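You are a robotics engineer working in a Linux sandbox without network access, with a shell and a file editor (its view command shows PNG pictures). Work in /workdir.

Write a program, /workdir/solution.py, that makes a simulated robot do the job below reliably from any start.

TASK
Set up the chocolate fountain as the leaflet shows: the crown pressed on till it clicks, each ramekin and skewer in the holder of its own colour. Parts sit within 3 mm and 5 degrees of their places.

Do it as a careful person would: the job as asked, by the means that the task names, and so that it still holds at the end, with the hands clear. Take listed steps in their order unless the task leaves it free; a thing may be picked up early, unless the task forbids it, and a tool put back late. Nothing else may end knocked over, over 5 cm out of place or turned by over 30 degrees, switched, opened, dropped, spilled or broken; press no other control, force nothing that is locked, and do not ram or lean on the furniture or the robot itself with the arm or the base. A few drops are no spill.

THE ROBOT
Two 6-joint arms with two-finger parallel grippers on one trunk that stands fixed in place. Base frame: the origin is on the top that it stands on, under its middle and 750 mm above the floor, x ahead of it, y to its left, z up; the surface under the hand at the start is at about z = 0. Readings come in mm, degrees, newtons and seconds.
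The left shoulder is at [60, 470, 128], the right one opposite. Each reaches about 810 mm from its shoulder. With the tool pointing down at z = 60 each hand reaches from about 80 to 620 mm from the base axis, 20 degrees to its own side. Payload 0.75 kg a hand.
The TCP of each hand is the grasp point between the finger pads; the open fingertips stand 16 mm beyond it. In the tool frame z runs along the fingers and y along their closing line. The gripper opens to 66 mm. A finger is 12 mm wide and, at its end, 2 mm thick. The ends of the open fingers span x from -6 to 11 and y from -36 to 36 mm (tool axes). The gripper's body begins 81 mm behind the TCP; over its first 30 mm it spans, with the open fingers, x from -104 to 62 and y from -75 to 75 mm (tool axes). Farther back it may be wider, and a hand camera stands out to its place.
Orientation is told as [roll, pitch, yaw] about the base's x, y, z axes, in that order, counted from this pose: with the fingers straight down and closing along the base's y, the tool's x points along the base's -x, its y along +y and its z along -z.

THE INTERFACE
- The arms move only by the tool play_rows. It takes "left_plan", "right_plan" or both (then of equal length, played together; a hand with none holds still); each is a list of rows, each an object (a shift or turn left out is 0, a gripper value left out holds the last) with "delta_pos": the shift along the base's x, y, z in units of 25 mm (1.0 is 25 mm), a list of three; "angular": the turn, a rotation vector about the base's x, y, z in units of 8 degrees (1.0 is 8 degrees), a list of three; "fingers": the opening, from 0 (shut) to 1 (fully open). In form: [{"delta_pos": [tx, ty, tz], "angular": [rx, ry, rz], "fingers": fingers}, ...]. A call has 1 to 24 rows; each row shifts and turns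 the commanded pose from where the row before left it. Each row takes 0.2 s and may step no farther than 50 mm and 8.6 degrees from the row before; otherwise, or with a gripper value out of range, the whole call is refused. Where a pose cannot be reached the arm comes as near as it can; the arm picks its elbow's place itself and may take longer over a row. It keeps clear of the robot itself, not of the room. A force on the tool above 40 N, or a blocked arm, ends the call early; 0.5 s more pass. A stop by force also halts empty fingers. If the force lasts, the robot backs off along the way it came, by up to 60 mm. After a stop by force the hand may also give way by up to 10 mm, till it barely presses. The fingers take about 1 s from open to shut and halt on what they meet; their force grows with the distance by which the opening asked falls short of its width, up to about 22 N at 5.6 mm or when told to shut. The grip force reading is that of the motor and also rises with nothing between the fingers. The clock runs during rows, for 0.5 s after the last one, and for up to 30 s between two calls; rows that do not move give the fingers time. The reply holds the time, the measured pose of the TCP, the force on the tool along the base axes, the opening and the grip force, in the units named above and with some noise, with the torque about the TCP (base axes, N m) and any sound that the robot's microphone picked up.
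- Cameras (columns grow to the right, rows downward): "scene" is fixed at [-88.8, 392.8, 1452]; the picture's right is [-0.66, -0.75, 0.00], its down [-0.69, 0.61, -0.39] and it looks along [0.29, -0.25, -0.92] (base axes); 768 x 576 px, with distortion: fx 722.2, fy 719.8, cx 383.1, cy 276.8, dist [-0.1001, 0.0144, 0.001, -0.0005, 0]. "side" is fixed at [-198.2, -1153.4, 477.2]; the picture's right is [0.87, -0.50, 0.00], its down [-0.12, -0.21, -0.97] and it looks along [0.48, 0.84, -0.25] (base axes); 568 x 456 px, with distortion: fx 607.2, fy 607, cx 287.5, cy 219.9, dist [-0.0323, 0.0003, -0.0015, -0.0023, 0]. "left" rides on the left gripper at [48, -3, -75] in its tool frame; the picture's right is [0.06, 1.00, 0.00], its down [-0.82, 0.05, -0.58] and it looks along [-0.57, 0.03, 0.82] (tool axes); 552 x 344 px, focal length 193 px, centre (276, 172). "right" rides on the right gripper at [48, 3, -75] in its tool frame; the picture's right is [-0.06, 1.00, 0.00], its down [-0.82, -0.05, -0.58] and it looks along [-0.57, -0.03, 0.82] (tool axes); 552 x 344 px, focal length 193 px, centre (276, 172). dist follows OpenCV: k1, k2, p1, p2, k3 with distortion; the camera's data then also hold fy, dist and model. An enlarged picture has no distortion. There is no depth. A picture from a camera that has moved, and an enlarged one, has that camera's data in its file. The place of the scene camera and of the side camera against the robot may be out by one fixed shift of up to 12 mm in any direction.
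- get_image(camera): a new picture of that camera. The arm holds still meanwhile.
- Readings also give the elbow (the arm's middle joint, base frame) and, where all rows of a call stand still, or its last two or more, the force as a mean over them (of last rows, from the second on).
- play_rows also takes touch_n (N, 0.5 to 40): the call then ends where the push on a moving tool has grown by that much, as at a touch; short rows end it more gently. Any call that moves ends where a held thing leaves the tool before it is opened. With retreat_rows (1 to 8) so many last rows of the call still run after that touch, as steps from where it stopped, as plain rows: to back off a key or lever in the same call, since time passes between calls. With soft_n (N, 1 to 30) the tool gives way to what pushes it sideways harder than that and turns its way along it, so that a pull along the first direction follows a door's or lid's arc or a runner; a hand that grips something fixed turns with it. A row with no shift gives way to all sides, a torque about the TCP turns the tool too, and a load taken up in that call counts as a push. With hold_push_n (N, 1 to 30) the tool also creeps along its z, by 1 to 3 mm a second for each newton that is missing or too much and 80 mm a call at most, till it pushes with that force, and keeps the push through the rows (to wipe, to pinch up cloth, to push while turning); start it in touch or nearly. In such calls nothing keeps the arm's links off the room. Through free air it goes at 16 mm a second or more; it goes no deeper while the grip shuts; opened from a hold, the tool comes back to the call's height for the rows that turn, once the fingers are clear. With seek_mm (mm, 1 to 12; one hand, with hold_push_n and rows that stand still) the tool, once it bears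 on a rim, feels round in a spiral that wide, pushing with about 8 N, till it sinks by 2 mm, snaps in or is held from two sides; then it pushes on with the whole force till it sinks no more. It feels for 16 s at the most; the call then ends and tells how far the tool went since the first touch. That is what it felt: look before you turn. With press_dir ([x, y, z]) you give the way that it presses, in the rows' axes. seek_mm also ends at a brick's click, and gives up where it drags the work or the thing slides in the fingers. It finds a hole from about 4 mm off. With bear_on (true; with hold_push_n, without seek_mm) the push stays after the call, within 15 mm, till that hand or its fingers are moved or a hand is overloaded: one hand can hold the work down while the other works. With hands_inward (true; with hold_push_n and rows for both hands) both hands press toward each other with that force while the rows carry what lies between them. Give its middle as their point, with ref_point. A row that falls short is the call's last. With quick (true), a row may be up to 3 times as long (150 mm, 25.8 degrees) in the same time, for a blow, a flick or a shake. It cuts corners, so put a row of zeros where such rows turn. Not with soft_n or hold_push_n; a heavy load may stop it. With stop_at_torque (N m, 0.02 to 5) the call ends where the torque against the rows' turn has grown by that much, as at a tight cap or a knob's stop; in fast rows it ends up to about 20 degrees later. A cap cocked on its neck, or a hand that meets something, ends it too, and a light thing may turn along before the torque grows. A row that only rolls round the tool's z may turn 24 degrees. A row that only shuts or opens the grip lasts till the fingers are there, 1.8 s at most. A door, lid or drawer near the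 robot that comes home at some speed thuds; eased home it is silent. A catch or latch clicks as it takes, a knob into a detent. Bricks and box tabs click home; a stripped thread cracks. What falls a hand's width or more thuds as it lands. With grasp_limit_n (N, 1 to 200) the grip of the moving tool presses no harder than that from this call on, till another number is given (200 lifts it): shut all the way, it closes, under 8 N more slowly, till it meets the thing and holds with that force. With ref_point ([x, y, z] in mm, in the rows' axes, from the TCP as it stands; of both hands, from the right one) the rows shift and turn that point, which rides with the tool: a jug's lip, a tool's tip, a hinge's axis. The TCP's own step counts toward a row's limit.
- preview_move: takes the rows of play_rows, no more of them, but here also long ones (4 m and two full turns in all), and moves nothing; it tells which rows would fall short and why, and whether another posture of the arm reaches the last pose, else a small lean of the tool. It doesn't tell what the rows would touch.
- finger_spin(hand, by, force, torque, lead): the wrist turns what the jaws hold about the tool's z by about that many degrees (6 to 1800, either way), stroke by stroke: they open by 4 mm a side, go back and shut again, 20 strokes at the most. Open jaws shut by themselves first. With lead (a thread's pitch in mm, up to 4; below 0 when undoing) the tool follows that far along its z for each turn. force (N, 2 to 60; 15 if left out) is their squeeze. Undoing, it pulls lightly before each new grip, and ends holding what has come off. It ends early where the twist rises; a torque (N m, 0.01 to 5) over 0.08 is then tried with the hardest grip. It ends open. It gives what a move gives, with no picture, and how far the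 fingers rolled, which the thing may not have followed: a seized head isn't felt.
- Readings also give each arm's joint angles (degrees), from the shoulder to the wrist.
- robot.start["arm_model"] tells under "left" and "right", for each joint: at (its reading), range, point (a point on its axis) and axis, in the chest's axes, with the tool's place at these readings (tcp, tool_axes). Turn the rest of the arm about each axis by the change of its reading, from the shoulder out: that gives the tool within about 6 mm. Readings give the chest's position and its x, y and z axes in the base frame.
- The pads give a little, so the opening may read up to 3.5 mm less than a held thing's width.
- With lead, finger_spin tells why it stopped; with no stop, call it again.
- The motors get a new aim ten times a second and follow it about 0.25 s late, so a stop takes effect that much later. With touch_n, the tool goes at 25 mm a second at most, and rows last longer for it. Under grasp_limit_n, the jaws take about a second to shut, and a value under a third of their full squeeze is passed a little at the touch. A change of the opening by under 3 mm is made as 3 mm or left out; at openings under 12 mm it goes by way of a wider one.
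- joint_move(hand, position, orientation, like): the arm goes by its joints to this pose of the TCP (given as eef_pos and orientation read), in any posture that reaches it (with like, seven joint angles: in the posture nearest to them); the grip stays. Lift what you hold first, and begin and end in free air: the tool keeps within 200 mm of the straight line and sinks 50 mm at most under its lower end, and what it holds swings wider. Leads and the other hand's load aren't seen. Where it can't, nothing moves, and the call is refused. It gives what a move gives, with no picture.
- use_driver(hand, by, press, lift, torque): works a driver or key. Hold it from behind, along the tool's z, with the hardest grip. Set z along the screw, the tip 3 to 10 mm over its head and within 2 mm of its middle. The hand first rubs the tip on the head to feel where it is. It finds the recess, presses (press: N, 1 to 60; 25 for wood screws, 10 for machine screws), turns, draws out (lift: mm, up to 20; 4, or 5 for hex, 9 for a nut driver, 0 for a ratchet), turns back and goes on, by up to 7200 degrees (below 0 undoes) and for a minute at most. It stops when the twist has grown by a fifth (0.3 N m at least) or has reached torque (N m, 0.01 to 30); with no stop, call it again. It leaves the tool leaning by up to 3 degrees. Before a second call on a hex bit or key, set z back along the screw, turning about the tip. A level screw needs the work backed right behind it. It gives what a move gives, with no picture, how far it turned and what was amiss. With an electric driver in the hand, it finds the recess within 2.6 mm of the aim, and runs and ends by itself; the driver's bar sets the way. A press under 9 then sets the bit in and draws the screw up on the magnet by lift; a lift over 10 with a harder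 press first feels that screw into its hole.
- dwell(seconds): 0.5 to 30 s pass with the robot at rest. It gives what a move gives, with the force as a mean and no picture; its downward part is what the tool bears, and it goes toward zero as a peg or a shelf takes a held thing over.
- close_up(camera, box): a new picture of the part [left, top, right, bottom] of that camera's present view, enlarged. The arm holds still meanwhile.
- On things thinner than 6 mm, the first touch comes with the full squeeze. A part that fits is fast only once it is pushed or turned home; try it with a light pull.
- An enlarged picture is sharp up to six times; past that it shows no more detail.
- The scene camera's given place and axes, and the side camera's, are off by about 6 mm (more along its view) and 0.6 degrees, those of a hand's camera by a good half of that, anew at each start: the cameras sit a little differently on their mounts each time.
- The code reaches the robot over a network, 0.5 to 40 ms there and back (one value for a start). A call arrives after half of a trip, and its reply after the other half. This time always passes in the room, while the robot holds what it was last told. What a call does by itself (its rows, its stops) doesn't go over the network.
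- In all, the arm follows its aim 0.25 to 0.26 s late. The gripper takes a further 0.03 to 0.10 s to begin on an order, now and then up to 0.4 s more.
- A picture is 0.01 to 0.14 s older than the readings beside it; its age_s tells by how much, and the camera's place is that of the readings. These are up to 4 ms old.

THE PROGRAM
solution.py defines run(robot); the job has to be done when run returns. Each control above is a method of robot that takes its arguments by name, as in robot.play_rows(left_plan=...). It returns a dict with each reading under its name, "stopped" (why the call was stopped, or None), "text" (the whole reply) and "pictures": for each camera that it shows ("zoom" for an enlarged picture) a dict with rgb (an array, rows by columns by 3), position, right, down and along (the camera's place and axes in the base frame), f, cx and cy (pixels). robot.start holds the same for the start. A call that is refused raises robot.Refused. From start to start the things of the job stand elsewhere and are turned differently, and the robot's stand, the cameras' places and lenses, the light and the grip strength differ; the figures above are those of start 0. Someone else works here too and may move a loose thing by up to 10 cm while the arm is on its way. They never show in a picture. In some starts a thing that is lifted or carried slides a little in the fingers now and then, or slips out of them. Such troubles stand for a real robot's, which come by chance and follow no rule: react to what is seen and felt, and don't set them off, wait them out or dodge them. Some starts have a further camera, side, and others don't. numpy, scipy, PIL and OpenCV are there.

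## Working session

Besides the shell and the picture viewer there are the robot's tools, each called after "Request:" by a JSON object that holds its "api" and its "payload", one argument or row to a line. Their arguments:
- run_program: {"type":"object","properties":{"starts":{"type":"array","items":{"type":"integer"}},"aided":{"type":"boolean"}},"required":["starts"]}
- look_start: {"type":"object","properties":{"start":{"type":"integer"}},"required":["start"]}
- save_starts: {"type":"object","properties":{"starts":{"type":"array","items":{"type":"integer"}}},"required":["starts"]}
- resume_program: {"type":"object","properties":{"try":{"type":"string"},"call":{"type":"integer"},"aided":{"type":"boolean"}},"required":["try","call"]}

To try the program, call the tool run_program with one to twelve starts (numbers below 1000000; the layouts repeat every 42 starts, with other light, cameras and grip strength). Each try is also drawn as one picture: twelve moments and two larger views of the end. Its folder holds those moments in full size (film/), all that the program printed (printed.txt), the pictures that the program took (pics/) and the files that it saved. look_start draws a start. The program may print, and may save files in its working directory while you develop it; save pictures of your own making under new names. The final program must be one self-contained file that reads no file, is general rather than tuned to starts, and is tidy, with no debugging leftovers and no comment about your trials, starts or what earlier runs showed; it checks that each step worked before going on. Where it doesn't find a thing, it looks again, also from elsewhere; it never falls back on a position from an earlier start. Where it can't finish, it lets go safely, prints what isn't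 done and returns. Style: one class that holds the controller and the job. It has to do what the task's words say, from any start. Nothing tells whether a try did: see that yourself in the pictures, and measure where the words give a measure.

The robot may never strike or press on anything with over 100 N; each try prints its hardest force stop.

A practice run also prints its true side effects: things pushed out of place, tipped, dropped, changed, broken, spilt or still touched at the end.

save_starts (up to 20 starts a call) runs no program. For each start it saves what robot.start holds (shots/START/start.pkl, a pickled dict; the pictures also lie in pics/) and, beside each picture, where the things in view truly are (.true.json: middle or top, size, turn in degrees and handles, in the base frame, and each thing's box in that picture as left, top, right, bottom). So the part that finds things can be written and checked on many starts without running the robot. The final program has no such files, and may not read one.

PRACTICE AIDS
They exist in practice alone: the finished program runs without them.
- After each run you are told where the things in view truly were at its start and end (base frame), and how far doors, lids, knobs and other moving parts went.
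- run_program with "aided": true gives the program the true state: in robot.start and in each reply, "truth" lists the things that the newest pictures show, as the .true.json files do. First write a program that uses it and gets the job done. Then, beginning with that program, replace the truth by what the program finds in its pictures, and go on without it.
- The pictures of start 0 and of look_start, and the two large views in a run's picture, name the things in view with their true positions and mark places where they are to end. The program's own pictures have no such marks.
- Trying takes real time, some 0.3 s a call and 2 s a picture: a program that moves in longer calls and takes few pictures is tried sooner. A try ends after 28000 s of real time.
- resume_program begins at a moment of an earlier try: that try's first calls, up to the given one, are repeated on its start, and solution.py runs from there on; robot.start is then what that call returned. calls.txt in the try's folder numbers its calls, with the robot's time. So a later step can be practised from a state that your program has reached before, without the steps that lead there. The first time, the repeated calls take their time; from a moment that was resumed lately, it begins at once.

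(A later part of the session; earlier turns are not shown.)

```bash
cd /workdir/dev; wc -l src/*.py; sed -n 1,520p src/d_job.py
```

```text
   277 src/a_geometry.py
   370 src/b_vision.py
    88 src/c_kinds.py
  1356 src/d_job.py
  2091 total
class FountainJob:
    """The controller of both arms and the job that they do."""

    def __init__(self, robot):
        self.robot = robot
        self.troubles = (RuntimeError, ValueError, robot.Refused)
        self.reading = robot.start
        self.overview = robot.start["pictures"]["scene"]
        self.scene_fix = np.eye(4)
        self.arms = {side: self.new_arm(side) for side in SHOULDERS}
        self.base = self.rack = None
        self.fixtures, self.parts, self.sightings, self.sockets = [], [], [], []
        self.holder_colours, self.last_glance = {}, None
        self.clicked = False
        self.stance, self.failed_stances, self.least_gap = None, [], GAPS[0]
        self.last_trouble = "it would not stay in place"

    def new_arm(self, side):
        joints, picture = self.read_joints(side), self.robot.start["pictures"][side]
        mount = inverse(self.read_tool(side)) @ camera_pose(picture)
        sunk = np.array([0, 0.7, 0.7, 0, 0, 0])
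        return Record(side=side, command=chain(SHOULDERS[side], joints + lag(joints, sunk))[0], way=sunk,
                      bias=np.zeros(6), offsets=np.zeros(6), shoulder=np.array(SHOULDERS[side]),
                      home=np.array(SHOULDERS[side]), picture=picture, told_mount=mount, mount=mount, lens=1.0,
                      opening=FULL_OPENING, part=None, grip=None, hold=None, sighted=False, parked=False)

    # ------------------------------------------------------------ moving

    def read_tool(self, side):
        rotation = Rotation.from_euler("xyz", self.reading[side + "_orientation"], degrees=True).as_matrix()
        return pose(rotation @ DOWNWARD, self.reading[side + "_eef_pos"])

    def read_joints(self, side, tool=None):
        told = np.radians(self.reading[side + "_joint angles"])[[0, 1, 3, 4, 5, 6]] * JOINT_SIGNS[side]
        joints = solve(SHOULDERS[side], self.read_tool(side) if tool is None else tool, told)
        return joints if abs(joints - told).max() < 2 * DEG else told

    def joints(self, arm):
        return self.read_joints(arm.side) + arm.offsets

    def tool(self, arm):
        return chain(arm.shoulder, self.joints(arm))[0]

    def play(self, arm, targets):
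        """Sends the poses as rows.  False if the robot stopped short."""
        rows = []
        for target in targets:
            shift = target[:3, 3] - arm.command[:3, 3]
            rotation = to_vector(target[:3, :3] @ arm.command[:3, :3].T) / DEG
            count = max(1, math.ceil(max(norm(shift) / 49, norm(rotation) / 8.5)))
            rows += [{"delta_pos": (shift / count / 25).tolist(), "angular": (rotation / count / 8).tolist(),
                      "fingers": 0.0 if arm.part else arm.opening / FULL_OPENING}] * count
            arm.command = target
        for first in range(0, len(rows), 24):
            self.reading = self.robot.play_rows(**{arm.side + "_plan": rows[first:first + 24]})
            if arm.part and arm.part.kind == "crown":
                self.clicked |= any(sound in str(self.reading.get("heard")) for sound in ("snap", "click"))
            if self.reading["stopped"]:
                arm.command, arm.way = self.read_tool(arm.side), np.zeros(6)
                return False
            if any(key.startswith(arm.side + " hand out of reach") for key in self.reading):
                joints = self.read_joints(arm.side)
                arm.command = chain(SHOULDERS[arm.side], joints + arm.bias + lag(joints, arm.way))[0]
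                return False
        return True

    def halt(self):
        return RuntimeError("the arm was stopped: " + (self.reading["stopped"] or "it can't reach there"))

    def swing(self, arm, joints):
        """Goes by the joints, which alone takes the wrist through its straight posture."""
        arm.way, arm.parked = np.sign(joints - self.joints(arm)), False
        told = joints - arm.offsets + arm.bias + lag(joints, arm.way)
        tool = chain(SHOULDERS[arm.side], told)[0]
        self.reading = self.robot.joint_move(
            hand=arm.side, position=tool[:3, 3].tolist(),
            orientation=Rotation.from_matrix(tool[:3, :3] @ DOWNWARD).as_euler("xyz", degrees=True).tolist(),
            like=np.insert(told * JOINT_SIGNS[arm.side] / DEG, 2, 0).tolist())
        arm.command = self.read_tool(arm.side) if self.reading["stopped"] else tool
        if self.reading["stopped"]:
            raise self.halt()

    def follow(self, arm, path, learn=0.5):
        """Moves through the joint angles, leading each joint by its lag, and learns from what is left."""
        passed, moved, commands = self.joints(arm), np.zeros(6, bool), []
        arm.way, arm.parked = 0.6 * arm.way, False
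        for joints in path:
            moving = abs(joints - passed) > LEAST_STEP
            arm.way = np.where(moving, np.sign(joints - passed), arm.way)
            passed, moved = np.where(moving, joints, passed), moved | moving
            commands.append(passed - arm.offsets + arm.bias + lag(passed, arm.way))
        through = self.play(arm, chain(SHOULDERS[arm.side], np.array(commands + commands[-1:]))[0])
        if through:
            arm.bias = np.clip(arm.bias + learn * moved * (passed - self.joints(arm)), -2 * DEG, 2 * DEG)
        return through

    def line(self, arm, goal, step):
        """Joint angles along the straight way of the tool to the goal."""
        start, joints = self.tool(arm), self.joints(arm)
        shift, rotation = goal[:3, 3] - start[:3, 3], to_vector(goal[:3, :3] @ start[:3, :3].T)
        count, path = math.ceil(max(norm(shift) / step, norm(rotation) / (5 * DEG), 1)), []
        for share in np.arange(1, count + 1) / count:
            joints = solve(arm.shoulder, pose(from_vector(share * rotation) @ start[:3, :3],
                                              start[:3, 3] + share * shift), joints)
            path.append(joints)
        if np.isnan(path).any():
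            raise RuntimeError("out of reach")
        return path

    def glide(self, arm, goal, step=12, learn=0.5):
        if not self.follow(arm, self.line(arm, goal, step), learn):
            raise self.halt()

    def settle(self, arm, goal, point, aside, below, above):
        """Corrects the tool's pose till a point that rides with it is near enough to its aim, or is blocked."""
        bias, last = arm.bias, np.inf
        for _ in range(6):
            tool = self.tool(arm)
            error = apply(tool, point) - apply(goal, point)
            level = -below <= error[2] <= above
            if level and norm(error[:2]) <= aside and norm(to_vector(tool[:3, :3] @ goal[:3, :3].T)) < DEG:
                return
            if error[2] > max(above + 3, last - 1):
                arm.bias = bias
                return
            last = error[2]
            self.follow(arm, self.line(arm, shifted(goal, UP * (error[2] - 0.3) * level), 4))
            if self.reading["stopped"]:
                raise self.halt()

    def set_fingers(self, arm, opening):
        """Opens or shuts the fingers and tells how far apart they end."""
        self.reading = self.robot.play_rows(**{arm.side + "_plan": [{"fingers": opening / FULL_OPENING}]})
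        return self.reading[arm.side + "_opening"]

    # ------------------------------------------------------------ keeping clear

    def spheres(self, arm, joints, opening, load=None):
        """Centres and radii of spheres that cover the hand, its load (a part and its hold) and the arm."""
        tool, (shoulder, elbow, _, wrist) = chain(arm.shoulder, joints)
        hand = [finger_spheres(round(opening)), GRIPPER]
        if load:
            points = apply(load[1], surface_points(load[0].kind))
            hand.append(np.c_[points, np.zeros(len(points))])
        hand = np.concatenate(hand)
        links = [wrist + share * (elbow - wrist) for share in np.linspace(0, 1, 7)]
        links += [elbow + share * (shoulder - elbow) for share in (0.2, 0.4, 0.6)]
        return (np.concatenate([apply(tool, hand[:, :3]), np.stack(links, -2)], -2),
                np.r_[hand[:, 3], np.full(len(links), LINK_RADIUS)])

    def floor(self, points, margin=0):
        """Height of the board or the table under the points."""
        local = apply(inverse(self.rack), points)[..., :2]
        return BOARD_TOP * ((local > BOARD[0] - margin) & (local < BOARD[1] + margin)).all(-1)

    def room_gap(self, points):
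        """Distance from the mast, table, leaflet and wall; before the survey, from all that may stand about."""
        gap = np.minimum(norm(points[:, :2]) - 45, 60)
        if self.rack is None:
            over_base = 140 - norm(points[:, :2] - self.base.frame[:2, 3]) if self.base else -np.inf
            return np.minimum(gap, np.maximum(points[:, 2] - 175, np.minimum(over_base, points[:, 2] - 90)))
        x, y, z = apply(inverse(self.rack), points).T
        leaflet = np.maximum.reduce([(30 - x + 0.25 * z) * 0.97, z - 330, abs(y - 277) - 260])
        crockery = np.maximum(y - TABLE[0][1] + 20, points[:, 2] - 70)
        board = np.maximum.reduce([BOARD[0][0] - x, x - BOARD[1][0], BOARD[0][1] - y, y - BOARD[1][1],
                                   z - BOARD_TOP + 4])
        return np.minimum.reduce([gap, leaflet, crockery, board, 190 - x, z + 4])

    def clearance(self, arm, joints, opening, load=None, ignore=(), close=()):
        """For each set of joint angles, the least gap to anything.  Near the close parts less will do."""
        centres, radii = self.spheres(arm, joints, opening, load)
        points = centres.reshape(-1, 3)
        gap = self.room_gap(points)
        for thing in self.fixtures + self.parts:
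            if thing.frame is not None and not among(thing, ignore) and not (load and thing is load[0]):
                slack = 6 * among(thing, close)
                gap = np.minimum(gap, distance_from(SHAPES[thing.kind], thing.frame, points) + slack)
        other = self.other(arm)
        if not other.parked and not among(other, ignore):
            for centre, radius in zip(*self.spheres(other, self.joints(other), other.opening)):
                gap = np.minimum(gap, norm(points - centre) - radius)
        gap, hand = gap.reshape(centres.shape[:-1]) - radii, centres[..., :-3, :]
        pedestal = norm(hand - (*arm.shoulder[:2], 57)) - 121 - radii[:-3]
        return np.minimum(gap.min(-1), pedestal.min(-1))

    def other(self, arm):
        return next(other for other in self.arms.values() if other is not arm)

    def waypoints(self, arm, start, goal):
        """Postures to pass through: raised above both ends, and scattered between them."""
        rng, found = np.random.default_rng(0), []
        for joints in (start, goal):
            tool, inward = chain(arm.shoulder, joints)[0], -polar(1, joints[0] / DEG)
            offsets = [up * UP + back * inward for up, back in
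                       ((40, 0), (30, 60), (100, 0), (100, 90), (170, 40), (170, 160), (260, 120), (260, 260))]
            offsets += [30 * UP - back * tool[:3, 2] for back in (40, 100)]
            found.append(solve(arm.shoulder, shifted(tool, np.array(offsets)), joints))
        found.append(start + rng.random((90, 1)) * (goal - start)
                     + rng.normal((0, -15, -10, 0, 0, 0), (20, 20, 25, 15, 20, 15), (90, 6)) * DEG)
        found = np.concatenate(found)
        bent = (found[:, 2] > ELBOW_STRAIGHT + 15 * DEG) & (abs(found[:, 4]) > 12 * DEG)
        return found[bent & ((found > LOWEST + 4 * DEG) & (found < HIGHEST - 4 * DEG)).all(1)]

    def route(self, arm, start, goal):
        """Joint angles along the shortest clear way over the waypoints."""
        load = (arm.part, arm.hold) if arm.part else None
        opening = max(arm.opening, self.reading[arm.side + "_opening"])
        ends = self.clearance(arm, np.array([start, goal]), opening, load)

        def is_clear(path):
            need = np.minimum(ends[0] + 0.15 * span(start, path), ends[1] + 0.15 * span(goal, path)) - 3
            return self.clearance(arm, path, opening, load) >= np.minimum(need, 18)

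        stops = self.waypoints(arm, start, goal)
        stops = np.concatenate([[start, goal], stops[is_clear(stops)]])
        lengths, legs = span(stops[:, None], stops) + 30, {}
        for _ in range(600):
            total, before = dijkstra(lengths, indices=1, return_predecessors=True)
            if total[0] == np.inf:
                break
            way = [0]
            while way[-1] != 1:
                way.append(before[way[-1]])
            for a, b in zip(way, way[1:]):
                if (a, b) not in legs:
                    leg = np.linspace(stops[a], stops[b], math.ceil(lengths[a, b] / 11) + 1)[1:]
                    if not is_clear(leg).all():
                        lengths[a, b] = lengths[b, a] = np.inf
                        break
                    legs[a, b] = leg[::-3][::-1]
            else:
                return np.concatenate([legs[pair] for pair in zip(way, way[1:])])
        raise RuntimeError("no clear way")

    def travel(self, arm, goal):
        """Takes the arm through free air to the goal's joint angles."""
        arm.shoulder = arm.home
        for _ in range(2):
            path = self.route(arm, self.joints(arm), goal)
            if len(path) > 1:
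                path = np.insert(path, -1, (path[-2] + 2 * goal) / 3, 0)
            path = path[(abs(path[:, 4]) > 8 * DEG) | (np.arange(len(path)) == len(path) - 1)]
            for leg in np.split(path, np.flatnonzero(np.diff(np.sign(path[:, 4]))) + 1):
                if self.joints(arm)[4] * np.sign(leg[0, 4]) < 6 * DEG:
                    self.swing(arm, leg[0])
                if not self.follow(arm, leg):
                    raise self.halt()
            if abs(self.joints(arm) - goal).max() < 8 * DEG:
                return
        raise RuntimeError("the arm did not arrive")

    def approach(self, arm, tool, offset):
        """Travels to a pose that lies off the tool's final one, in the posture of that."""
        self.travel(arm, solve(arm.shoulder, shifted(tool, offset), solve(arm.shoulder, tool)))

    def park(self, arm):
        """Folds the arm away to its own side, out of the scene camera's view."""
        if not arm.parked:
            self.travel(arm, np.radians([np.sign(arm.shoulder[1]) * 50, -15, 85, 0, 100, 0]))
            arm.parked = True

    def park_both(self):
        for arm in self.arms.values():
            self.park(arm)

    # ------------------------------------------------------------ looking

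    def take_view(self, camera, points, margin):
        """A view from the scene or a hand camera, enlarged to the points and a margin round them."""
        arm = self.arms.get(camera)
        whole = arm.picture if arm else self.overview
        size = np.array(whole["rgb"].shape[1::-1])
        frame = self.tool(arm) @ arm.mount if arm else self.scene_fix @ camera_pose(whole)
        local = apply(inverse(frame), np.reshape(points, (-1, 3)))
        depth = np.maximum(local[:, 2:], 30)
        flat = local[:, :2] / depth
        if whole.get("dist") is not None:
            flat = flat * (1 + whole["dist"][0] * (flat ** 2).sum(1, keepdims=True))
        low, high = (np.clip((whole["cx"], whole["cy"]) + whole["f"] * corner, 0, size)
                     for corner in ((flat - margin / depth).min(0), (flat + margin / depth).max(0)))
        reach = np.clip(((high - low) / size).max(), 1 / 6, 1) * size / 2
        centre = np.clip((low + high) / 2, reach, size - reach)
        box = np.clip(np.r_[centre - reach, centre + reach], 0, np.r_[size, size])
        picture = self.robot.close_up(camera=camera, box=box.tolist())["pictures"]["zoom"]
        if arm:
            told = self.read_joints(camera, camera_pose(picture) @ inverse(arm.told_mount))
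            view = make_view(picture, chain(arm.shoulder, told + arm.offsets)[0] @ arm.mount, arm.lens)
            view.told = told
            self.mask_fingers(arm, view)
        else:
            view = make_view(picture, self.scene_fix @ camera_pose(picture))
            self.mask_arms(view)
        view.camera = camera
        return view

    def mask_fingers(self, arm, view):
        inner = self.reading[arm.side + "_opening"] / 2
        for side in (-1, 1):
            sections = [[(x, side * y, z + 1) for x in (low - 1, high + 1) for y in (inner - 0.3, inner + thick + 3)]
                        for z, low, high, thick in FINGER[:-1]]
            for first, second in zip(sections, sections[1:]):
                cover(view, apply(inverse(arm.mount), first + second))

    def mask_arms(self, view):
        for arm in self.arms.values():
            centres, radii = self.spheres(arm, self.joints(arm), arm.opening)
            local = apply(inverse(view.frame), centres)
            radii = radii + np.where(radii < LINK_RADIUS, 8, 32)
            for (x, y), radius in zip(pixels(view, local), radii * view.focal / local[:, 2]):
                cv2.circle(view.mask, (int(x), int(y)), int(radius), 1, -1)

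    def others(self, things):
        return bodies(other for other in self.fixtures + self.parts
                      if other.frame is not None and not among(other, things))

    def fit_part(self, view, part, frame, shift, tilt):
        """Fits a part that lies within about shift mm and tilt degrees of frame; the fit holds its pose."""
        fits, threaded = [], part.kind == "auger"
        pivot = next((apply(self.tool(arm), PADS) for arm in self.arms.values() if arm.part is part),
                     middle(part.kind, frame))
        for spin in np.arange(6 if threaded else 1) * np.pi / 3:
            guess = frame @ pose(turn(2, spin))
            fits.append(locate(view, [(SHAPES[part.kind], guess)], pivot,
                               doubt_of(guess, shift, tilt, 25 if threaded else 0.1), self.others([part])))
            fits[-1].frame, fits[-1].view, fits[-1].kind = fits[-1].move @ guess, view, part.kind
        return max(fits, key=lambda fit: fit.merit)

    def look_at(self, camera, part, shift, tilt, view=None, least=FOUND):
        """Finds a part again near where it should be.  False if it doesn't show there."""
        view = view or self.take_view(camera, outline(part), 10 + 3 * shift)
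        fit = self.fit_part(view, part, part.frame, shift, tilt)
        if fit.score < least + 0.15:
            wider = self.fit_part(view, part, part.frame, 2.5 * shift, 3 * tilt)
            fit = wider if wider.score > fit.score + 0.12 else fit
        if fit.score >= least:
            part.frame, part.trust = fit.frame, max(part.trust, fit.evidence)
        return fit.score >= least

    def check_grip(self, arm):
        if abs(self.reading[arm.side + "_opening"] - arm.opening) > 4:
            raise RuntimeError("the " + arm.part.kind + " has slipped")

    def look_in_hand(self, arm, view=None):
        """Measures how the part really sits between the fingers, in which it may have slid or swung."""
        self.check_grip(arm)
        part = arm.part
        part.frame = self.tool(arm) @ arm.hold
        view = view or self.take_view(arm.side, outline(part), 20)
        tool = view.frame @ inverse(arm.mount)
        fit = self.fit_part(view, part, tool @ arm.hold, *((0.3, 0.3) if arm.sighted else (1.2, 2.5)))
        if fit.score < FOUND and arm.sighted:
            arm.sighted = False
            raise RuntimeError("the skewer has moved in the fingers")
        if fit.score < {"skewer": FOUND, "auger": 0.46}.get(part.kind, 0.58):
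            guesses = [shifted(tool @ arm.hold, -slide * UP) for slide in (8, 20, 32, 44)]
            guesses += [tool @ twist(np.r_[0, 0, 0, 0, swing * DEG, 0], PADS) @ arm.hold
                        for swing in range(-60, 61, 15)]
            other = max((self.fit_part(view, part, frame, 4, 6) for frame in guesses), key=lambda fit: fit.score)
            fit = other if other.score > fit.score + 0.08 else fit
        if fit.score < FOUND:
            raise RuntimeError("the " + part.kind + " doesn't show in the hand")
        part.frame, arm.hold = fit.frame, inverse(tool) @ fit.frame

    def view_shaft(self, arm, height):
        """A view of the held skewer and its pose; None where another part may hide its shaft at that height."""
        frame = self.tool(arm) @ arm.hold
        view = self.take_view(arm.side, apply(frame, [-70 * UP, 128 * UP]), 12)
        around = apply(frame, np.concatenate([circle(5, height + z, 6) for z in (-5, 10)]))
        if not hidden(bodies(part for part in self.parts if part.placed), view.frame[:3, 3], around).any():
            return view, view.frame @ inverse(arm.mount) @ arm.hold

    def sight_tip(self, arm):
        """Corrects a held skewer's tilt, which its outline hardly tells, by where views agree that its tip is."""
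        self.look_in_hand(arm)
        over, votes = self.over_seat(arm, KINDS["skewer"].rise - 2), []
        inward = over[:3, 1] * np.sign(over[:3, 1] @ (self.base.frame - self.seat(arm.part))[:3, 3])
        for aside in (13, 20, -22, 16, -13, 10):
            self.glide(arm, shifted(over, aside * inward))
            seen = self.view_shaft(arm, 0)
            votes.append(shaft_end(*seen) if seen else (0, 0))
            ends, weights = np.transpose(votes)
            agree = abs(ends - ends[:, None]) < 3.5
            support = np.where(agree, 1, -0.5) @ weights
            if support.max() > 1.15:
                end, eye = np.average(ends, weights=weights * agree[support.argmax()]), arm.mount[:3, 3]
                tip, ray = apply(arm.hold, [0 * UP, end * UP]) - eye
                lever = tip + eye - PADS
                swing = np.cross(lever, ray * norm(tip) / norm(ray) - tip) / (lever @ tip / norm(tip)) ** 2
                arm.hold, arm.sighted = twist(np.r_[0, 0, 0, swing], PADS) @ arm.hold, True
                return
        raise RuntimeError("the skewer's tip doesn't show")

    def check_entered(self, arm):
        """Makes sure that a lowered skewer's shaft goes into its holder's mouth, and not past it."""
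        mouth = KINDS["skewer"].gates[0][0] - self.height(arm)
        seen = self.view_shaft(arm, mouth)
        if seen and misses_mouth(*seen, mouth):
            raise RuntimeError("the skewer has missed its holder")

    def lookout(self, arm, target, aside=0, lean=0, roll=0, beyond=0, nearest=320):
        """Joint angles from which the hand camera looks at the target or beyond it, or None."""
        bearing = math.atan2(*(target - arm.shoulder)[1::-1]) / DEG + aside
        rotation = turn(2, bearing * DEG) @ turn(1, -lean * DEG) @ DOWNWARD @ turn(2, roll * DEG)
        camera, distances = pose(rotation) @ arm.mount, np.arange(nearest, nearest + 130, 15)[:, None]
        tools = pose(rotation, target + polar(beyond, bearing) - camera[:3, 3] - distances * camera[:3, 2])
        return next((joints for joints in solve(arm.shoulder, tools)
                     if strain(joints) < 6 and self.clearance(arm, joints, FULL_OPENING) > 19), None)

    def looks(self, places, margin):
        """Lists of places with a view of each: first from the scene camera, then from a hand above them."""
        square = np.array([(x, y, z) for x in (-CELL, CELL) for y in (-CELL, CELL) for z in (0, 60)])
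        self.park_both()
        yield [(place, self.take_view("scene", place + square, margin)) for place in places]
        for arm in self.arms.values():
            for place in places:
                joints = self.lookout(arm, place, lean=-15) if place[1] * np.sign(arm.shoulder[1]) > -150 else None
                if joints is not None and self.attempt(self.travel, arm, joints):
                    yield [(place, self.take_view(arm.side, place + square, margin))]
            self.park(arm)

    # ------------------------------------------------------------ calibrating

    def find_base(self):
        for tiles in self.looks([np.array([350, y, BOARD_TOP]) for y in (-110, 130)], 130):
            rough = [(score, frame, view) for place, view in tiles for score, frame in scan(
                view, SHAPES["base"], pose(turn(2, np.arange(0, 360, 8) * DEG), place), CELL, 6)]
            rough.sort(key=lambda found: -found[0])
            if rough:
                view = self.take_view(rough[0][2].camera, rough[0][1][:3, 3], 180)
                fits = [(locate(view, [(SHAPES["base"], frame)], frame[:3, 3], doubt_of(frame, 7, 0.7, 4)), frame)
                        for _, frame, _ in rough[:4]]
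                fit, frame = max(fits, key=lambda pair: pair[0].score)
                if fit.score >= FOUND:
                    return fit.move @ frame
        raise RuntimeError("the base doesn't show")

    def calibrate(self):
        """Finds each arm's joint offsets and camera mount, and the base's true place, from views of it."""
        rough = self.base.frame
        for arm in self.arms.values():
            self.park(self.other(arm))
            for stance in LOOKOUTS:
                joints = self.lookout(arm, self.base.frame[:3, 3] + 40 * UP, *stance)
                if joints is None:
                    continue
                self.travel(arm, joints)
                view = self.take_view(arm.side, apply(self.base.frame, circle(140, 20, 12)), 15)
                known = len(self.seen_by(arm)) > 2
                doubt = np.diag([4 if known else 6] * 3 + [(1 if known else 3) * DEG] * 3) ** 2
                fit = locate(view, bodies([self.base]), view.frame[:3, 3], doubt, lens_doubt=0.01)
                if fit.score >= FOUND:
                    loose = fit.doubt + np.diag([0.4] * 3 + [0.1 * DEG] * 3 + [0.001]) ** 2
                    self.sightings.append(Record(
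                        side=arm.side, told=view.told, lens=arm.lens * (1 + fit.motion[6]),
                        camera=inverse(fit.move @ self.base.frame) @ view.frame,
                        weight=inverse(np.linalg.cholesky(loose))))
                    self.adjust(rough)
            if len(self.seen_by(arm)) < 3:
                raise RuntimeError("the " + arm.side + " hand's camera doesn't see the base")

    def seen_by(self, arm):
        return [seen for seen in self.sightings if seen.side == arm.side]

    def adjust(self, rough):
        """Sets the base's place and the arms' errors to what best explains all sightings."""
        spread = np.r_[10, 10, DEG, np.tile(np.r_[np.radians([1, 1.5, 1.5, 2, 2, 3]), [2] * 3, [4] * 3,
                                                  [0.4 * DEG] * 3, 0.008], 2)]

        def errors(values):
            out, values = [values], values * spread
            self.base.frame = pose(turn(2, math.atan2(rough[1, 0], rough[0, 0]) + values[2]),
                                   np.r_[rough[:2, 3] + values[:2], BOARD_TOP])
            for arm, own in zip(self.arms.values(), values[3:].reshape(2, -1)):
                arm.shoulder = arm.home = SHOULDERS[arm.side] + own[6:9]
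                arm.offsets, arm.lens = own[:6], 1 + own[15]
                arm.mount = arm.told_mount @ twist(own[9:15], np.zeros(3))
                mine = self.seen_by(arm)
                if mine:
                    model = chain(arm.shoulder, np.array([seen.told for seen in mine]) + arm.offsets)[0] @ arm.mount
                    real = self.base.frame @ np.array([seen.camera for seen in mine])
                    off = np.c_[model[:, :3, 3] - real[:, :3, 3],
                                to_vector(model[:, :3, :3] @ np.swapaxes(real[:, :3, :3], 1, 2)),
                                [seen.lens - arm.lens for seen in mine]]
                    out += [seen.weight @ row for seen, row in zip(mine, off)]
            return np.concatenate(out)

        errors(least_squares(errors, np.zeros(len(spread)), loss="soft_l1", f_scale=2, max_nfev=12).x)

    def register_scene(self):
        """Corrects the scene camera's pose so that it shows the base where the hands found it."""
        self.park_both()
        centre = self.base.frame[:3, 3]
        view = self.take_view("scene", centre, 170)
        lever = np.eye(6)
        lever[:3, 3:] = np.cross(np.eye(3), centre - view.frame[:3, 3]).T
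        fit = locate(view, bodies([self.base]), centre, lever @ np.diag([7.0] * 3 + [0.5 * DEG] * 3) ** 2 @ lever.T)
        if fit.score < FOUND:
            raise RuntimeError("the base is not where the hands saw it")
        self.scene_fix = inverse(fit.move) @ self.scene_fix
        for name, (places, radius, height) in HOLDERS.items():
            self.holder_colours[name] = np.array([
                colour_at(view, apply(fit.move @ self.base.frame, at + circle(radius, height, 40)),
                          [(SHAPES["base"], fit.move @ self.base.frame)]) for at in places])

    # ------------------------------------------------------------ finding the parts

    @staticmethod
    def resting_poses(name, tilt, place):
        """Poses of a part that lies so tilted at a place, facing every way."""
        item = SHAPES[name][0]
        count = max(1, round(2 * np.pi * math.sin(tilt * DEG) * item.radius / 10))
        rotations = turn(2, np.arange(count) * 2 * np.pi / count) @ turn(1, tilt * DEG)
        height = -(surface_points(name) @ rotations[0, 2]).min()
        return pose(rotations, place - rotations @ item.middle * (1, 1, 0) + height * UP)

    def height_over(self, points, part):
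        """How far the points are from the board, the table and all that is known there but the part."""
        gap = points[:, 2] - self.floor(points, -8)
        for shape, frame in self.others([part]):
            gap = np.minimum(gap, distance_from(shape, frame, points))
```

```bash
cd /workdir/dev; sed -n 520,960p src/d_job.py
```

```text
            gap = np.minimum(gap, distance_from(shape, frame, points))
        return gap

    def rested(self, part, frame, view):
        """The pose slid along the line of sight, which tells distance poorly, to where the part bears."""
        ray = middle(part.kind, frame) - view.frame[:3, 3]
        if frame[2, 2] > 0.98 and part.kind in ("auger", "skewer"):
            drop = 2 * BOARD_TOP - frame[2, 3]
            return shifted(frame, ray / ray[2] * drop) if abs(drop) < 25 else frame
        slides = np.arange(-60, 61)[:, None] * ray / norm(ray)
        points = (apply(frame, surface_points(part.kind)) + slides[:, None]).reshape(-1, 3)
        bears = self.height_over(points, part).reshape(len(slides), -1).min(1) < 0.5
        return shifted(frame, min(slides[1:][bears[1:] & ~bears[:-1]], key=norm, default=0 * UP))

    def on_table(self, points):
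        """Whether the points are over the table, and not over the robot's feet or behind the leaflet."""
        local = apply(inverse(self.rack), points)[:, :2]
        feet = np.min([norm(points[:, :2] - shoulder[:2]) for shoulder in SHOULDERS.values()], 0)
        return (((local > TABLE[0]) & (local < TABLE[1])).all(1) & (feet > 118) & (points[:, 0] > NEAR_EDGE)
                & (self.room_gap(points * (1, 1, 0) + 30 * UP) > 0))

    def is_free(self, part, frame):
        """Whether the part could lie there without being inside something else."""
        points, centre = apply(frame, surface_points(part.kind)), middle(part.kind, frame)
        if (not self.on_table(centre[None])[0] or points[:, 2].min() < -14
                or any(norm(centre - spot) < 15 for spot in part.refuted)):
            return False
        for thing in [self.base] + self.parts:
            if thing is not part and thing.frame is not None:
                alike = thing.kind == part.kind or not (thing is self.base or thing.placed)
                reach = max(0.6 * SHAPES[thing.kind][0].profile[:, 0].max(), 15)
                if alike and norm((centre - middle(thing.kind, thing.frame))[:2]) < reach:
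                    return False
                if (distance_from(SHAPES[thing.kind], thing.frame, points) < 0.5).mean() > 0.2:
                    return False
        return True

    def newness(self, part, frame):
        """How much of the part, at frame, lies where the table has changed since it was last surely seen."""
        points = surface_points(part.kind)
        points = apply(frame, points[norm(points[:, :2]) > 4])
        return changed_share(part.backdrop.view, self.last_glance,
                             points[~hidden(self.others([part]), self.last_glance.frame[:3, 3], points)])

    def is_genuine(self, part, fit):
        """Whether a fit shows the part itself, and not edges of things that are known to be there."""
        view, frame = fit.view, fit.frame
        sight = middle(part.kind, frame) - view.frame[:3, 3]
        if not fit.score or part.kind == "skewer" and abs(sight @ frame[:3, 2]) > 0.99 * norm(sight):
            return False
        whole = visible_edges(view, [(SHAPES[part.kind], frame)], cropped=False)
        if len(fit.edges.points) < 0.45 * len(whole.points):
            return False
        if part.backdrop and norm(frame[:3, 3] - part.backdrop.place[:3, 3]) > 30 and self.newness(part, frame) < 0.55:
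            return False
        known = visible_edges(view, self.others([part]), gap=2, most=20000).points
        gaps = KDTree(pixels(view, known)).query(pixels(view, fit.edges.points))[0] * norm(sight) / view.focal
        return (gaps < 0.9).mean() < 0.55 and self.is_free(part, self.rested(part, frame, view))

    def fit_upright(self, part, tiles):
        """The best fits of the part standing upright anywhere on the tiles."""
        hits = [hit + (view,) for place, view in tiles
                for hit in scan(view, SHAPES[part.kind], [pose(position=place)], CELL, 5)]
        hits = sorted((hit for hit in hits if self.is_free(part, hit[1])), key=lambda hit: -hit[0])
        fits = sorted((self.fit_part(view, part, frame, (4, 4, 6), 6) for _, frame, view in hits[:5]),
                      key=lambda fit: -fit.score)
        return [self.look_closer(fit.view.camera, part, fit.frame, (2, 2, 5), 5) for fit in fits[:1]]

    def fit_lying(self, part, view, spot):
        """The best fits of the part lying near a spot in any tilt."""
        shape, tilts = SHAPES[part.kind], KINDS[part.kind].rests
        if part.kind == "skewer" and part.tries < 5:
            tilts = (76, 88, 100)
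        elif part.backdrop or part.tries > 1:
            tilts += tuple(tilt for tilt in range(0, 181, 18) if min(abs(np.subtract(tilts, tilt))) > 8)
        hits = [hit for tilt in tilts for hit in scan(
            view, shape, self.resting_poses(part.kind, tilt, spot), 5 + 0.7 * shape[0].radius, 3, 1)]
        hits.sort(key=lambda hit: -hit[0])
        fits = [self.fit_part(view, part, frame, (3, 3, 5), 7) for _, frame in hits[:30]]
        return sorted(fits, key=lambda fit: -fit.evidence)[:5]

    def oddities(self, tiles):
        """Spots on the table that stand out from the wood and that no known thing accounts for."""
        ticks = np.arange(-CELL - 30, CELL + 31, 2.0)
        square, known = np.stack(np.broadcast_arrays(ticks[:, None], ticks, 15), -1), []
        for thing in self.fixtures + self.parts:
            for item in SHAPES[thing.kind] if thing.frame is not None else ():
                points = apply(thing.frame, surface_points(item.name) + item.at)
                known.append(points[points[:, 2] > 2 * BOARD_TOP + 4] if among(thing, self.fixtures) else points)
        plans = []
        for place, view in tiles:
            view, grid = Record(**{**vars(view), "mask": view.mask.copy()}), place + square
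            for points in filter(len, known):
                local = apply(inverse(view.frame), points)
                if local[:, 2].min() > 20:
                    cover(view, local)
            plans.append((view, grid, self.on_table(grid.reshape(-1, 3)).reshape(len(ticks), -1)))
        spots = sorted(odd_spots(plans), key=lambda odd: -odd[0] / (1 + (norm(odd[1] - self.base.frame[:3, 3]) < 140)))
        return [spot * (1, 1, 0) + self.floor(spot) * UP for _, spot in spots[:7]]

    def novelties(self, part):
        """Spots that have changed since the part was last seen at rest; the one that it left comes last."""
        view, reach, spots = self.last_glance, SHAPES[part.kind][0].radius, []
        scale = view.focal / view.frame[2, 3]
        strength = cv2.GaussianBlur(changes(part.backdrop.view, view), (0, 0), 0.3 * reach * scale)
        summits = np.argwhere((strength == cv2.dilate(strength, np.ones((9, 9)))) & (strength > 0.03))
        for k in peaks(summits, strength[tuple(summits.T)], 20, 0.5 * reach * scale):
            ray = view.frame[:3, :3] @ np.r_[summits[k, ::-1] - view.centre, view.focal]
            points = view.frame[:3, 3] + ray / ray[2] * (np.arange(260, -2, -2)[:, None] - view.frame[2, 3])
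            spots.append(points[(self.height_over(points, part) < 1).argmax()])
        spots = [spot for spot in spots if self.on_table(spot[None])[0]][:6]
        return sorted(spots, key=lambda spot: norm((spot - middle(part.kind, part.backdrop.place))[:2]) < 0.7 * reach)

    def accept(self, parts, fits, least):
        """Notes the best of these rival fits if it is good enough; else gives them all back."""
        for fit in sorted(fits, key=lambda fit: -fit.evidence):
            part = missing(parts).get(fit.kind)
            if part and fit.evidence >= least and self.is_genuine(part, fit):
                self.note(part, fit)
                return []
        return fits

    def search_spots(self, parts, camera, spots, doubtful=()):
        """Seeks parts in any tilt at the spots, and takes the best doubtful fits last.  True if all show."""
        doubtful = list(doubtful)
        for spot in spots:
            if missing(parts):
                view = self.take_view(camera, spot, 110)
                doubtful += self.accept(parts, [fit for part in missing(parts).values()
                                                for fit in self.fit_lying(part, view, spot)], CERTAIN)
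        for _ in parts:
            self.accept(parts, doubtful, LIKELY + 0.03)
        return not missing(parts)

    def search(self, parts, tiles):
        """Seeks parts on the tiles: upright anywhere, then in any tilt at the oddities.  True if all show."""
        doubtful = []
        for name in [part.kind for part in parts if part.kind != "skewer"]:
            doubtful += self.accept(parts, self.fit_upright(missing(parts)[name], tiles), CERTAIN)
        return self.search_spots(parts, tiles[0][1].camera, self.oddities(tiles), doubtful)

    def look_closer(self, camera, part, frame, shift, tilt):
        view = self.take_view(camera, apply(frame, surface_points(part.kind)), 10 + 2 * np.max(shift))
        return self.fit_part(view, part, frame, shift, tilt)

    def note(self, part, fit):
        """Records where a part was found.  It keeps the colour that it had, unless it is another of its kind."""
        if part.kind in HOLDERS:
            colour = colour_of(fit)
            lost = [other for other in self.parts if other.kind == part.kind and other.frame is None]
            if all(other.colour is not None for other in lost):
                twin = min(lost, key=lambda other: norm(other.colour - colour))
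                colour, twin.colour = twin.colour, part.colour
            part.colour = colour
        part.frame, part.trust = self.rested(part, fit.frame, fit.view), fit.evidence

    def match_colours(self):
        """Gives each loose ramekin and skewer the free holder that is most like it in colour."""
        for name, colours in self.holder_colours.items():
            parts = [part for part in self.parts if part.kind == name and part.colour is not None]
            free = [k for k in range(len(colours)) if all(part.holder != k for part in parts if part.placed)]
            loose = [part for part in parts if not part.placed]
            if loose:
                for i, k in zip(*linear_sum_assignment([norm(colours[free] - part.colour) ** 2 for part in loose])):
                    loose[i].holder = free[k]

    def rate_rack(self, view, rack):
        """Merit and pose of the six places along a rack's line whose outlines and colours best suit the skewers."""
        def fit_rack(frame):
            fit = locate(view, [(SHAPES["full rack"], frame)], frame[:3, 3], doubt_of(frame, (3, 3, 1), 0.3, 2))
            return fit.move @ frame

        rack, sample, merits = fit_rack(rack), Record(kind="skewer"), []
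        fits = [self.fit_part(view, sample, rack @ pose(position=(0, SOCKET_PITCH * (k - 5.5), 0)), 1.5, 2)
                for k in range(12)]
        scores = np.array([fit.score if len(fit.edges.points) >= 25 else FOUND for fit in fits])
        colours = np.array([colour_of(fit) for fit in fits])
        for six in (slice(k, k + 6) for k in range(7)):
            merits.append(scores[six].mean() * likeness(colours[six], self.holder_colours["skewer"]))
        return max(merits), fit_rack(rack @ pose(position=(0, SOCKET_PITCH * (np.argmax(merits) - 3), 0)))

    def find_rack(self, tiles):
        """Finds the row of skewers, and with it the board, which has to carry the base, and the leaflet."""
        yaws, hits, camera = turn(2, np.arange(-6, 7, 3) * DEG), [], tiles[0][1].camera
        for place, view in tiles:
            for score, frame in scan(view, SHAPES["full rack"], pose(yaws, place + BOARD_TOP * UP), CELL, 3):
                base = (self.base.frame - frame)[:2, 3]
                if (base > BOARD[0] + 60).all() and (base < BOARD[1] - 60).all():
                    hits.append((score, frame))
        places, scores = np.array([frame[:3, 3] * (1, 0.2, 1) for _, frame in hits]), np.array([s for s, _ in hits])
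        ends = np.array([(0, y * SOCKET_PITCH, z) for y in (-6, 6) for z in (0, 130)])
        rated = [self.rate_rack(self.take_view(camera, apply(hits[k][1], ends), 15), hits[k][1])
                 for k in peaks(places, scores, 6, 15)]
        merit, rack = max(rated, key=lambda pair: pair[0], default=(0, None))
        if merit < FOUND:
            return False
        self.rack = pose(turn(2, math.atan2(rack[1, 0], rack[0, 0])), rack[:3, 3] * (1, 1, 0))
        self.fixtures.append(Record(kind="rack", frame=rack))
        self.sockets = [rack @ pose(position=socket) for socket in SOCKETS]
        view = self.take_view(camera, apply(rack, ends * (1, 0.45, 1)), 15)
        for socket in self.sockets:
            part = self.add_part("skewer")
            fit = self.fit_part(view, part, socket, 1, 2)
            if fit.score >= FOUND and len(fit.edges.points) >= 40:
                self.note(part, fit)
        return True

    def add_part(self, name):
        self.parts.append(Record(kind=name, frame=None, last_seen=None, refuted=[], colour=None, holder=None,
                                 spot=None, placed=False, tries=0, backdrop=None, trust=0))
        return self.parts[-1]

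    def survey(self):
        """Finds the parts; any that doesn't show yet is sought again when its turn comes."""
        looks = self.looks(WORKSPACE, 45)
        tiles = next(looks)
        if not any(self.find_rack(some) for some in itertools.chain([tiles], looks)):
            raise RuntimeError("the skewers' rack doesn't show")
        self.park_both()
        for name in ("basin",) + ON_THE_TOWER[:3] + ("tower", "auger") + ("ramekin",) * 3 + ("crown",):
            self.add_part(name)
        self.search([part for part in self.parts if part.frame is None], tiles)
        self.fixtures += [Record(kind="stand", frame=pose(position=part.frame[:3, 3]))
                          for part in self.parts if part.kind == "auger" and part.frame is not None]
        self.match_colours()
        # Far holders are filled first, so that nothing stands between the hand's camera and the next one.
        self.parts.sort(key=lambda part: (ORDER.index(part.kind), 0 if part.holder is None else -self.seat(part)[0, 3]))

    def glance(self):
        """Looks over the whole table, checks loose parts where it has changed, and keeps the view for later."""
        self.park_both()
        view = self.take_view("scene", WORKSPACE, CELL)
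        self.last_glance = Record(**{name: getattr(view, name)
                                     for name in ("frame", "focal", "centre", "size", "rgb", "mask")})
        self.review([part for part in self.parts if part.backdrop and part.frame is not None and not part.placed
                     and self.newness(part, part.frame) > 0.3])
        for part in self.parts:
            if part.frame is not None and part.last_seen is None:
                part.backdrop = Record(view=self.last_glance, place=part.frame)

    def find_again(self, part):
        """Seeks a part that is not where it was: there first, then where the table has changed, then all over."""
        if part.backdrop and self.newness(part, part.backdrop.place) < 0.3:
            part.backdrop = None
        guesses = [(part.last_seen, 5, 8)] if part.last_seen is not None else []
        if part.kind not in HOLDERS or part.holder is not None:
            guesses.append((self.seat(part), (3, 3, 5), 6))
        if part.kind == "skewer":
            guesses += [(socket, 1.5, 2) for socket in self.sockets if self.is_free(part, socket)]
        self.accept([part], [self.look_closer("scene", part, *guess) for guess in guesses], 0.62)
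        if not (part.frame is not None or part.backdrop and self.search_spots([part], "scene", self.novelties(part))
                or any(self.search([part], tiles) for tiles in self.looks(WORKSPACE, 45))):
            part.refuted.clear()
            raise RuntimeError("the " + part.kind + " can't be found")
        self.match_colours()

    @staticmethod
    def lose(part):
        if part.frame is not None:
            part.last_seen, part.frame, part.placed = part.frame, None, False

    def review(self, parts):
        """Checks with the scene camera that parts in plain sight are where they should be."""
        def is_missing(fit):
            return len(fit.edges.points) >= 30 and fit.score < FOUND

        parts = [part for part in parts if part.frame is not None and not among(part, self.held())]
        if parts:
            view = self.take_view("scene", np.concatenate([outline(part) for part in parts]), 15)
            for part in parts:
                shift = 1.2 if part.placed and part.kind != "skewer" else 2.5
                if (is_missing(self.fit_part(view, part, part.frame, shift, shift))
                        and is_missing(self.look_closer("scene", part, part.frame, shift, shift))):
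                    self.lose(part)

    def review_base(self):
        """Follows the base, and what stands on it, if the scene camera shows that it has moved."""
        placed, frame = [part for part in self.parts if part.placed], self.base.frame
        view = self.take_view("scene", frame[:3, 3], 170)
        fit = locate(view, bodies([self.base]), frame[:3, 3], doubt_of(frame, (3, 3, 0.1), 0.02, 1.5),
                     self.others([self.base]))
        move = fit.move
        if fit.score < FOUND - 0.1 and len(fit.edges.points) > 100:
            found = self.find_base()
            move = pose(turn(2, math.atan2(found[1, 0], found[0, 0])), (*found[:2, 3], BOARD_TOP)) @ inverse(frame)
        if norm(apply(move @ frame, circle(120, 0, 4)) - apply(frame, circle(120, 0, 4))).max() > 1.5:
            for thing in [self.base] + placed:
                thing.frame = move @ thing.frame

    # ------------------------------------------------------------ choosing grips

    def held(self):
        return [arm.part for arm in self.arms.values() if arm.part]

    def seat(self, part):
        """Where the part is to go: its place on the base, or a spot where it is set aside."""
        if part.spot is not None:
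            return part.spot
        holder = HOLDERS[part.kind][0][part.holder] if part.kind in HOLDERS else 0
        return self.base.frame @ pose(position=KINDS[part.kind].seat * UP + holder)

    def lift_for(self, part, grip):
        """How far the part has to be raised to come free, also from the fountain itself."""
        off = apply(inverse(self.seat(part)), part.frame[:3, 3])
        return max(grip.lift, (KINDS[part.kind].rise - off[2]) * (norm(off[:2]) < 15))

    def hold_for(self, part, grip, lean):
        """The part's pose in the tool's frame when the tool leans by so many degrees from its axis."""
        rotation, point = turn(1, -lean * DEG) @ DOWNWARD, apply(part.frame, (grip.low + 6) * UP)
        depth = min(grip.depth, max(3.0, point[2] - self.floor(point) - 1.5))
        corner = 6.25 * abs(math.sin(lean * DEG))
        height = depth * math.cos(lean * DEG) + (grip.low + corner if abs(lean) <= 90 else grip.high - corner)
        return inverse(pose(rotation, height * UP - rotation @ (3.2, 0, FINGER[0, 0] - depth)))

    @staticmethod
    def wide_enough(part):
        if part.kind == "skewer" and part.frame[2, 2] < 0.5:
            return 19
        return min(FULL_OPENING, max(KINDS[part.kind].width + 12, 26))

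    @staticmethod
    def way_out(tool, frame, name):
        """The shift that takes the open fingers off a part."""
        back = -tool[..., :3, 2] + 0.4 * UP
        tips = apply(inverse(frame), apply(tool, (3, 0, FINGER[0, 0])))
        above = np.maximum(0, SHAPES[name][0].profile[:, 1].max() - tips[..., 2])
        return back / norm(back)[..., None] * (28 + np.minimum(above, 25))[..., None]

    def stances(self, arm, part, grip, hold, frame, rise, spins):
        """Cost and tool pose for each way round a part at frame: to come or go open, and to lift or lower it."""
        tools = frame @ pose(turn(2, spins)) @ inverse(hold)
        out, joints = self.way_out(tools, frame, part.kind), solve(arm.shoulder, tools)
        moves = [solve(arm.shoulder, shifted(tools, shift), joints)
                 for shift in (out / 2, out, rise * UP / 2, rise * UP)]
        cost = strain(joints)
        for moved in moves:
            cost = np.maximum(cost, strain(moved))
            cost[abs(moved - joints).max(1) > 50 * DEG] = np.inf
        for failed in self.failed_stances:
            unlike = ((tools - failed)[:, :3] ** 2 / (0.4, 0.4, 0.4, 40 ** 2)).sum((1, 2))
            cost += 4 * np.exp(-unlike)
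        able = np.flatnonzero(cost < np.inf)
        if len(able):
            was, part.frame = part.frame, frame
            away = [] if self.other(arm).part and frame is was else [self.other(arm)]
            gaps = [self.clearance(arm, posture[able], self.wide_enough(part), ignore=away, close=[part]) + more
                    for posture, more in ((joints, 0), (moves[0], 0), (moves[1], -3))]
            gaps += [self.clearance(arm, posture[able], grip.width, ignore=away + [part]) for posture in moves[2:]]
            gaps, part.frame = np.array(gaps), was
            cost[able] += np.where(gaps.min(0) < self.least_gap, np.inf, (np.maximum(0, 14 - gaps) ** 2).sum(0) / 50)
        return cost, tools

    def best_stance(self, arm, part, grip, hold, frame, rise, near=None):
        """Cost and tool pose of the cheapest stance; with near, among those close to that tool pose."""
        spins, extra = np.arange(0, 360, 10) * DEG, 0
        if frame[2, 2] < 0.9:
            spins = np.r_[spins, math.atan2(frame[2, 1], frame[2, 0]) + np.array([0, np.pi])]
        if near is not None:
            between = inverse(frame) @ near @ hold
            turns = np.array([0, -5, 5, -10, 10, -15, 15])
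            spins = math.atan2(between[1, 0] - between[0, 1], between[0, 0] + between[1, 1]) + turns * DEG
            extra = abs(turns) / 5
        cost, tools = self.stances(arm, part, grip, hold, frame, rise, spins)
        return cost.min(), tools[(cost + extra).argmin()]

    def plan(self, part, goal, rise, arms=None, grip=None):
        """The best arm and lean to take the part where it lies and bring it to the goal; cost inf if none."""
        grip, best = grip or KINDS[part.kind], Record(cost=np.inf)
        lift = 0 if among(part, self.held()) else self.lift_for(part, grip)
        for lean in sorted(grip.leans, key=lambda lean: abs(lean - grip.lean)):
            hold = self.hold_for(part, grip, lean)
            for arm in arms or self.arms.values():
                cost = ((lean - grip.lean) / min(30, np.ptp(grip.leans) / 3)) ** 2
                if cost < best.cost:
                    more, tool = self.best_stance(arm, part, grip, hold, part.frame, lift)
                    cost += more
                if cost < best.cost:
                    cost += self.best_stance(arm, part, grip, hold, goal, rise)[0]
                if cost < best.cost:
                    best = Record(cost=cost, arm=arm, grip=grip, hold=hold, tool=tool, lift=lift, lean=lean)
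        return best

    def spare_poses(self, part):
        """Poses in which the part can be set down with room round it: upright ones, then lying ones."""
        grid = np.array([(x, y, 0.0) for x in range(130, int(self.rack[0, 3]) - 70, 15) for y in range(-400, 401, 15)])
        reach = SHAPES[part.kind][0].radius + 8
        level = self.floor(grid, reach) == self.floor(grid, -reach)
        grid[:, 2] = self.floor(grid)
        room = np.minimum.reduce([norm(grid[:, :2] - shoulder[:2]) - 170 for shoulder in SHOULDERS.values()]
                                 + [norm(grid[:, :2]) - 90])
        for thing in self.fixtures + self.parts:
            if thing is not part and thing.frame is not None:
                for item in SHAPES[thing.kind]:
                    centre = apply(thing.frame, item.at + item.middle)
                    room = np.minimum(room, norm((grid - centre)[:, :2]) - item.radius)
        grid, room = grid[level & (room > reach)], room[level & (room > reach)]
        merit = np.minimum(room - reach, 35) - 0.1 * norm(grid - self.base.frame[:3, 3] * (0.8, 0.3, 1))
        spots = grid[peaks(grid, merit, 6, 70)]
        poses = [pose(position=spot) for spot in spots if part.kind != "skewer"]
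        tilts = (83, 68) if part.kind == "skewer" else [tilt for tilt in KINDS[part.kind].rests if tilt > 80]
        for tilt, spot in itertools.product(tilts, spots[:2]):
            frames = self.resting_poses(part.kind, tilt, spot)
            poses += list(frames[::len(frames) // 6])
        return poses

    def plan_relay(self, part, limit):
        """A plan that sets the part down where a second grip can bring it home, both cheaper than limit."""
        was, best = part.frame, Record(cost=np.inf)
        for spot in self.spare_poses(part):
            part.frame = spot
            onward = self.plan(part, self.seat(part), KINDS[part.kind].rise).cost
            part.frame = was
            if onward < min(limit, best.cost):
                plan = self.plan(part, spot, KINDS[part.kind].lift)
                plan.cost, plan.spot = max(plan.cost, onward), spot
                best = plan if plan.cost < min(limit, best.cost) else best
            if best.cost < 4:
                break
        return best

    def plan_passing(self, part):
        """A plan that brings a skewer to its holder by way of the other hand."""
        was, best = part.frame, Record(cost=np.inf)
        for placer in self.arms.values():
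            part.frame = self.meeting()
            onward = self.plan(part, self.seat(part), KINDS[part.kind].rise, [placer]).cost
            part.frame = was
            for arm, grip, bother in ((self.other(placer), BY_THE_NECK, 3), (placer, BY_THE_END, 8)):
                if onward + bother < best.cost:
                    plan = self.plan(part, self.meeting(), 0, [arm], grip)
                    plan.cost = max(plan.cost, onward) + bother
                    best = plan if plan.cost < best.cost else best
        return best

    # ------------------------------------------------------------ taking

    def aim_at(self, arm, part, plan, tool):
        """Looks at the part from just off the tool's pose; gives the pose that grips it and how far aside to come."""
        planned, grasped, aside = middle(part.kind, part.frame), apply(part.frame, 105 * UP), np.zeros(3)
        self.approach(arm, tool, self.way_out(tool, part.frame, part.kind))
        if not self.look_at(arm.side, part, 3, 3, least=LIKELY):
```

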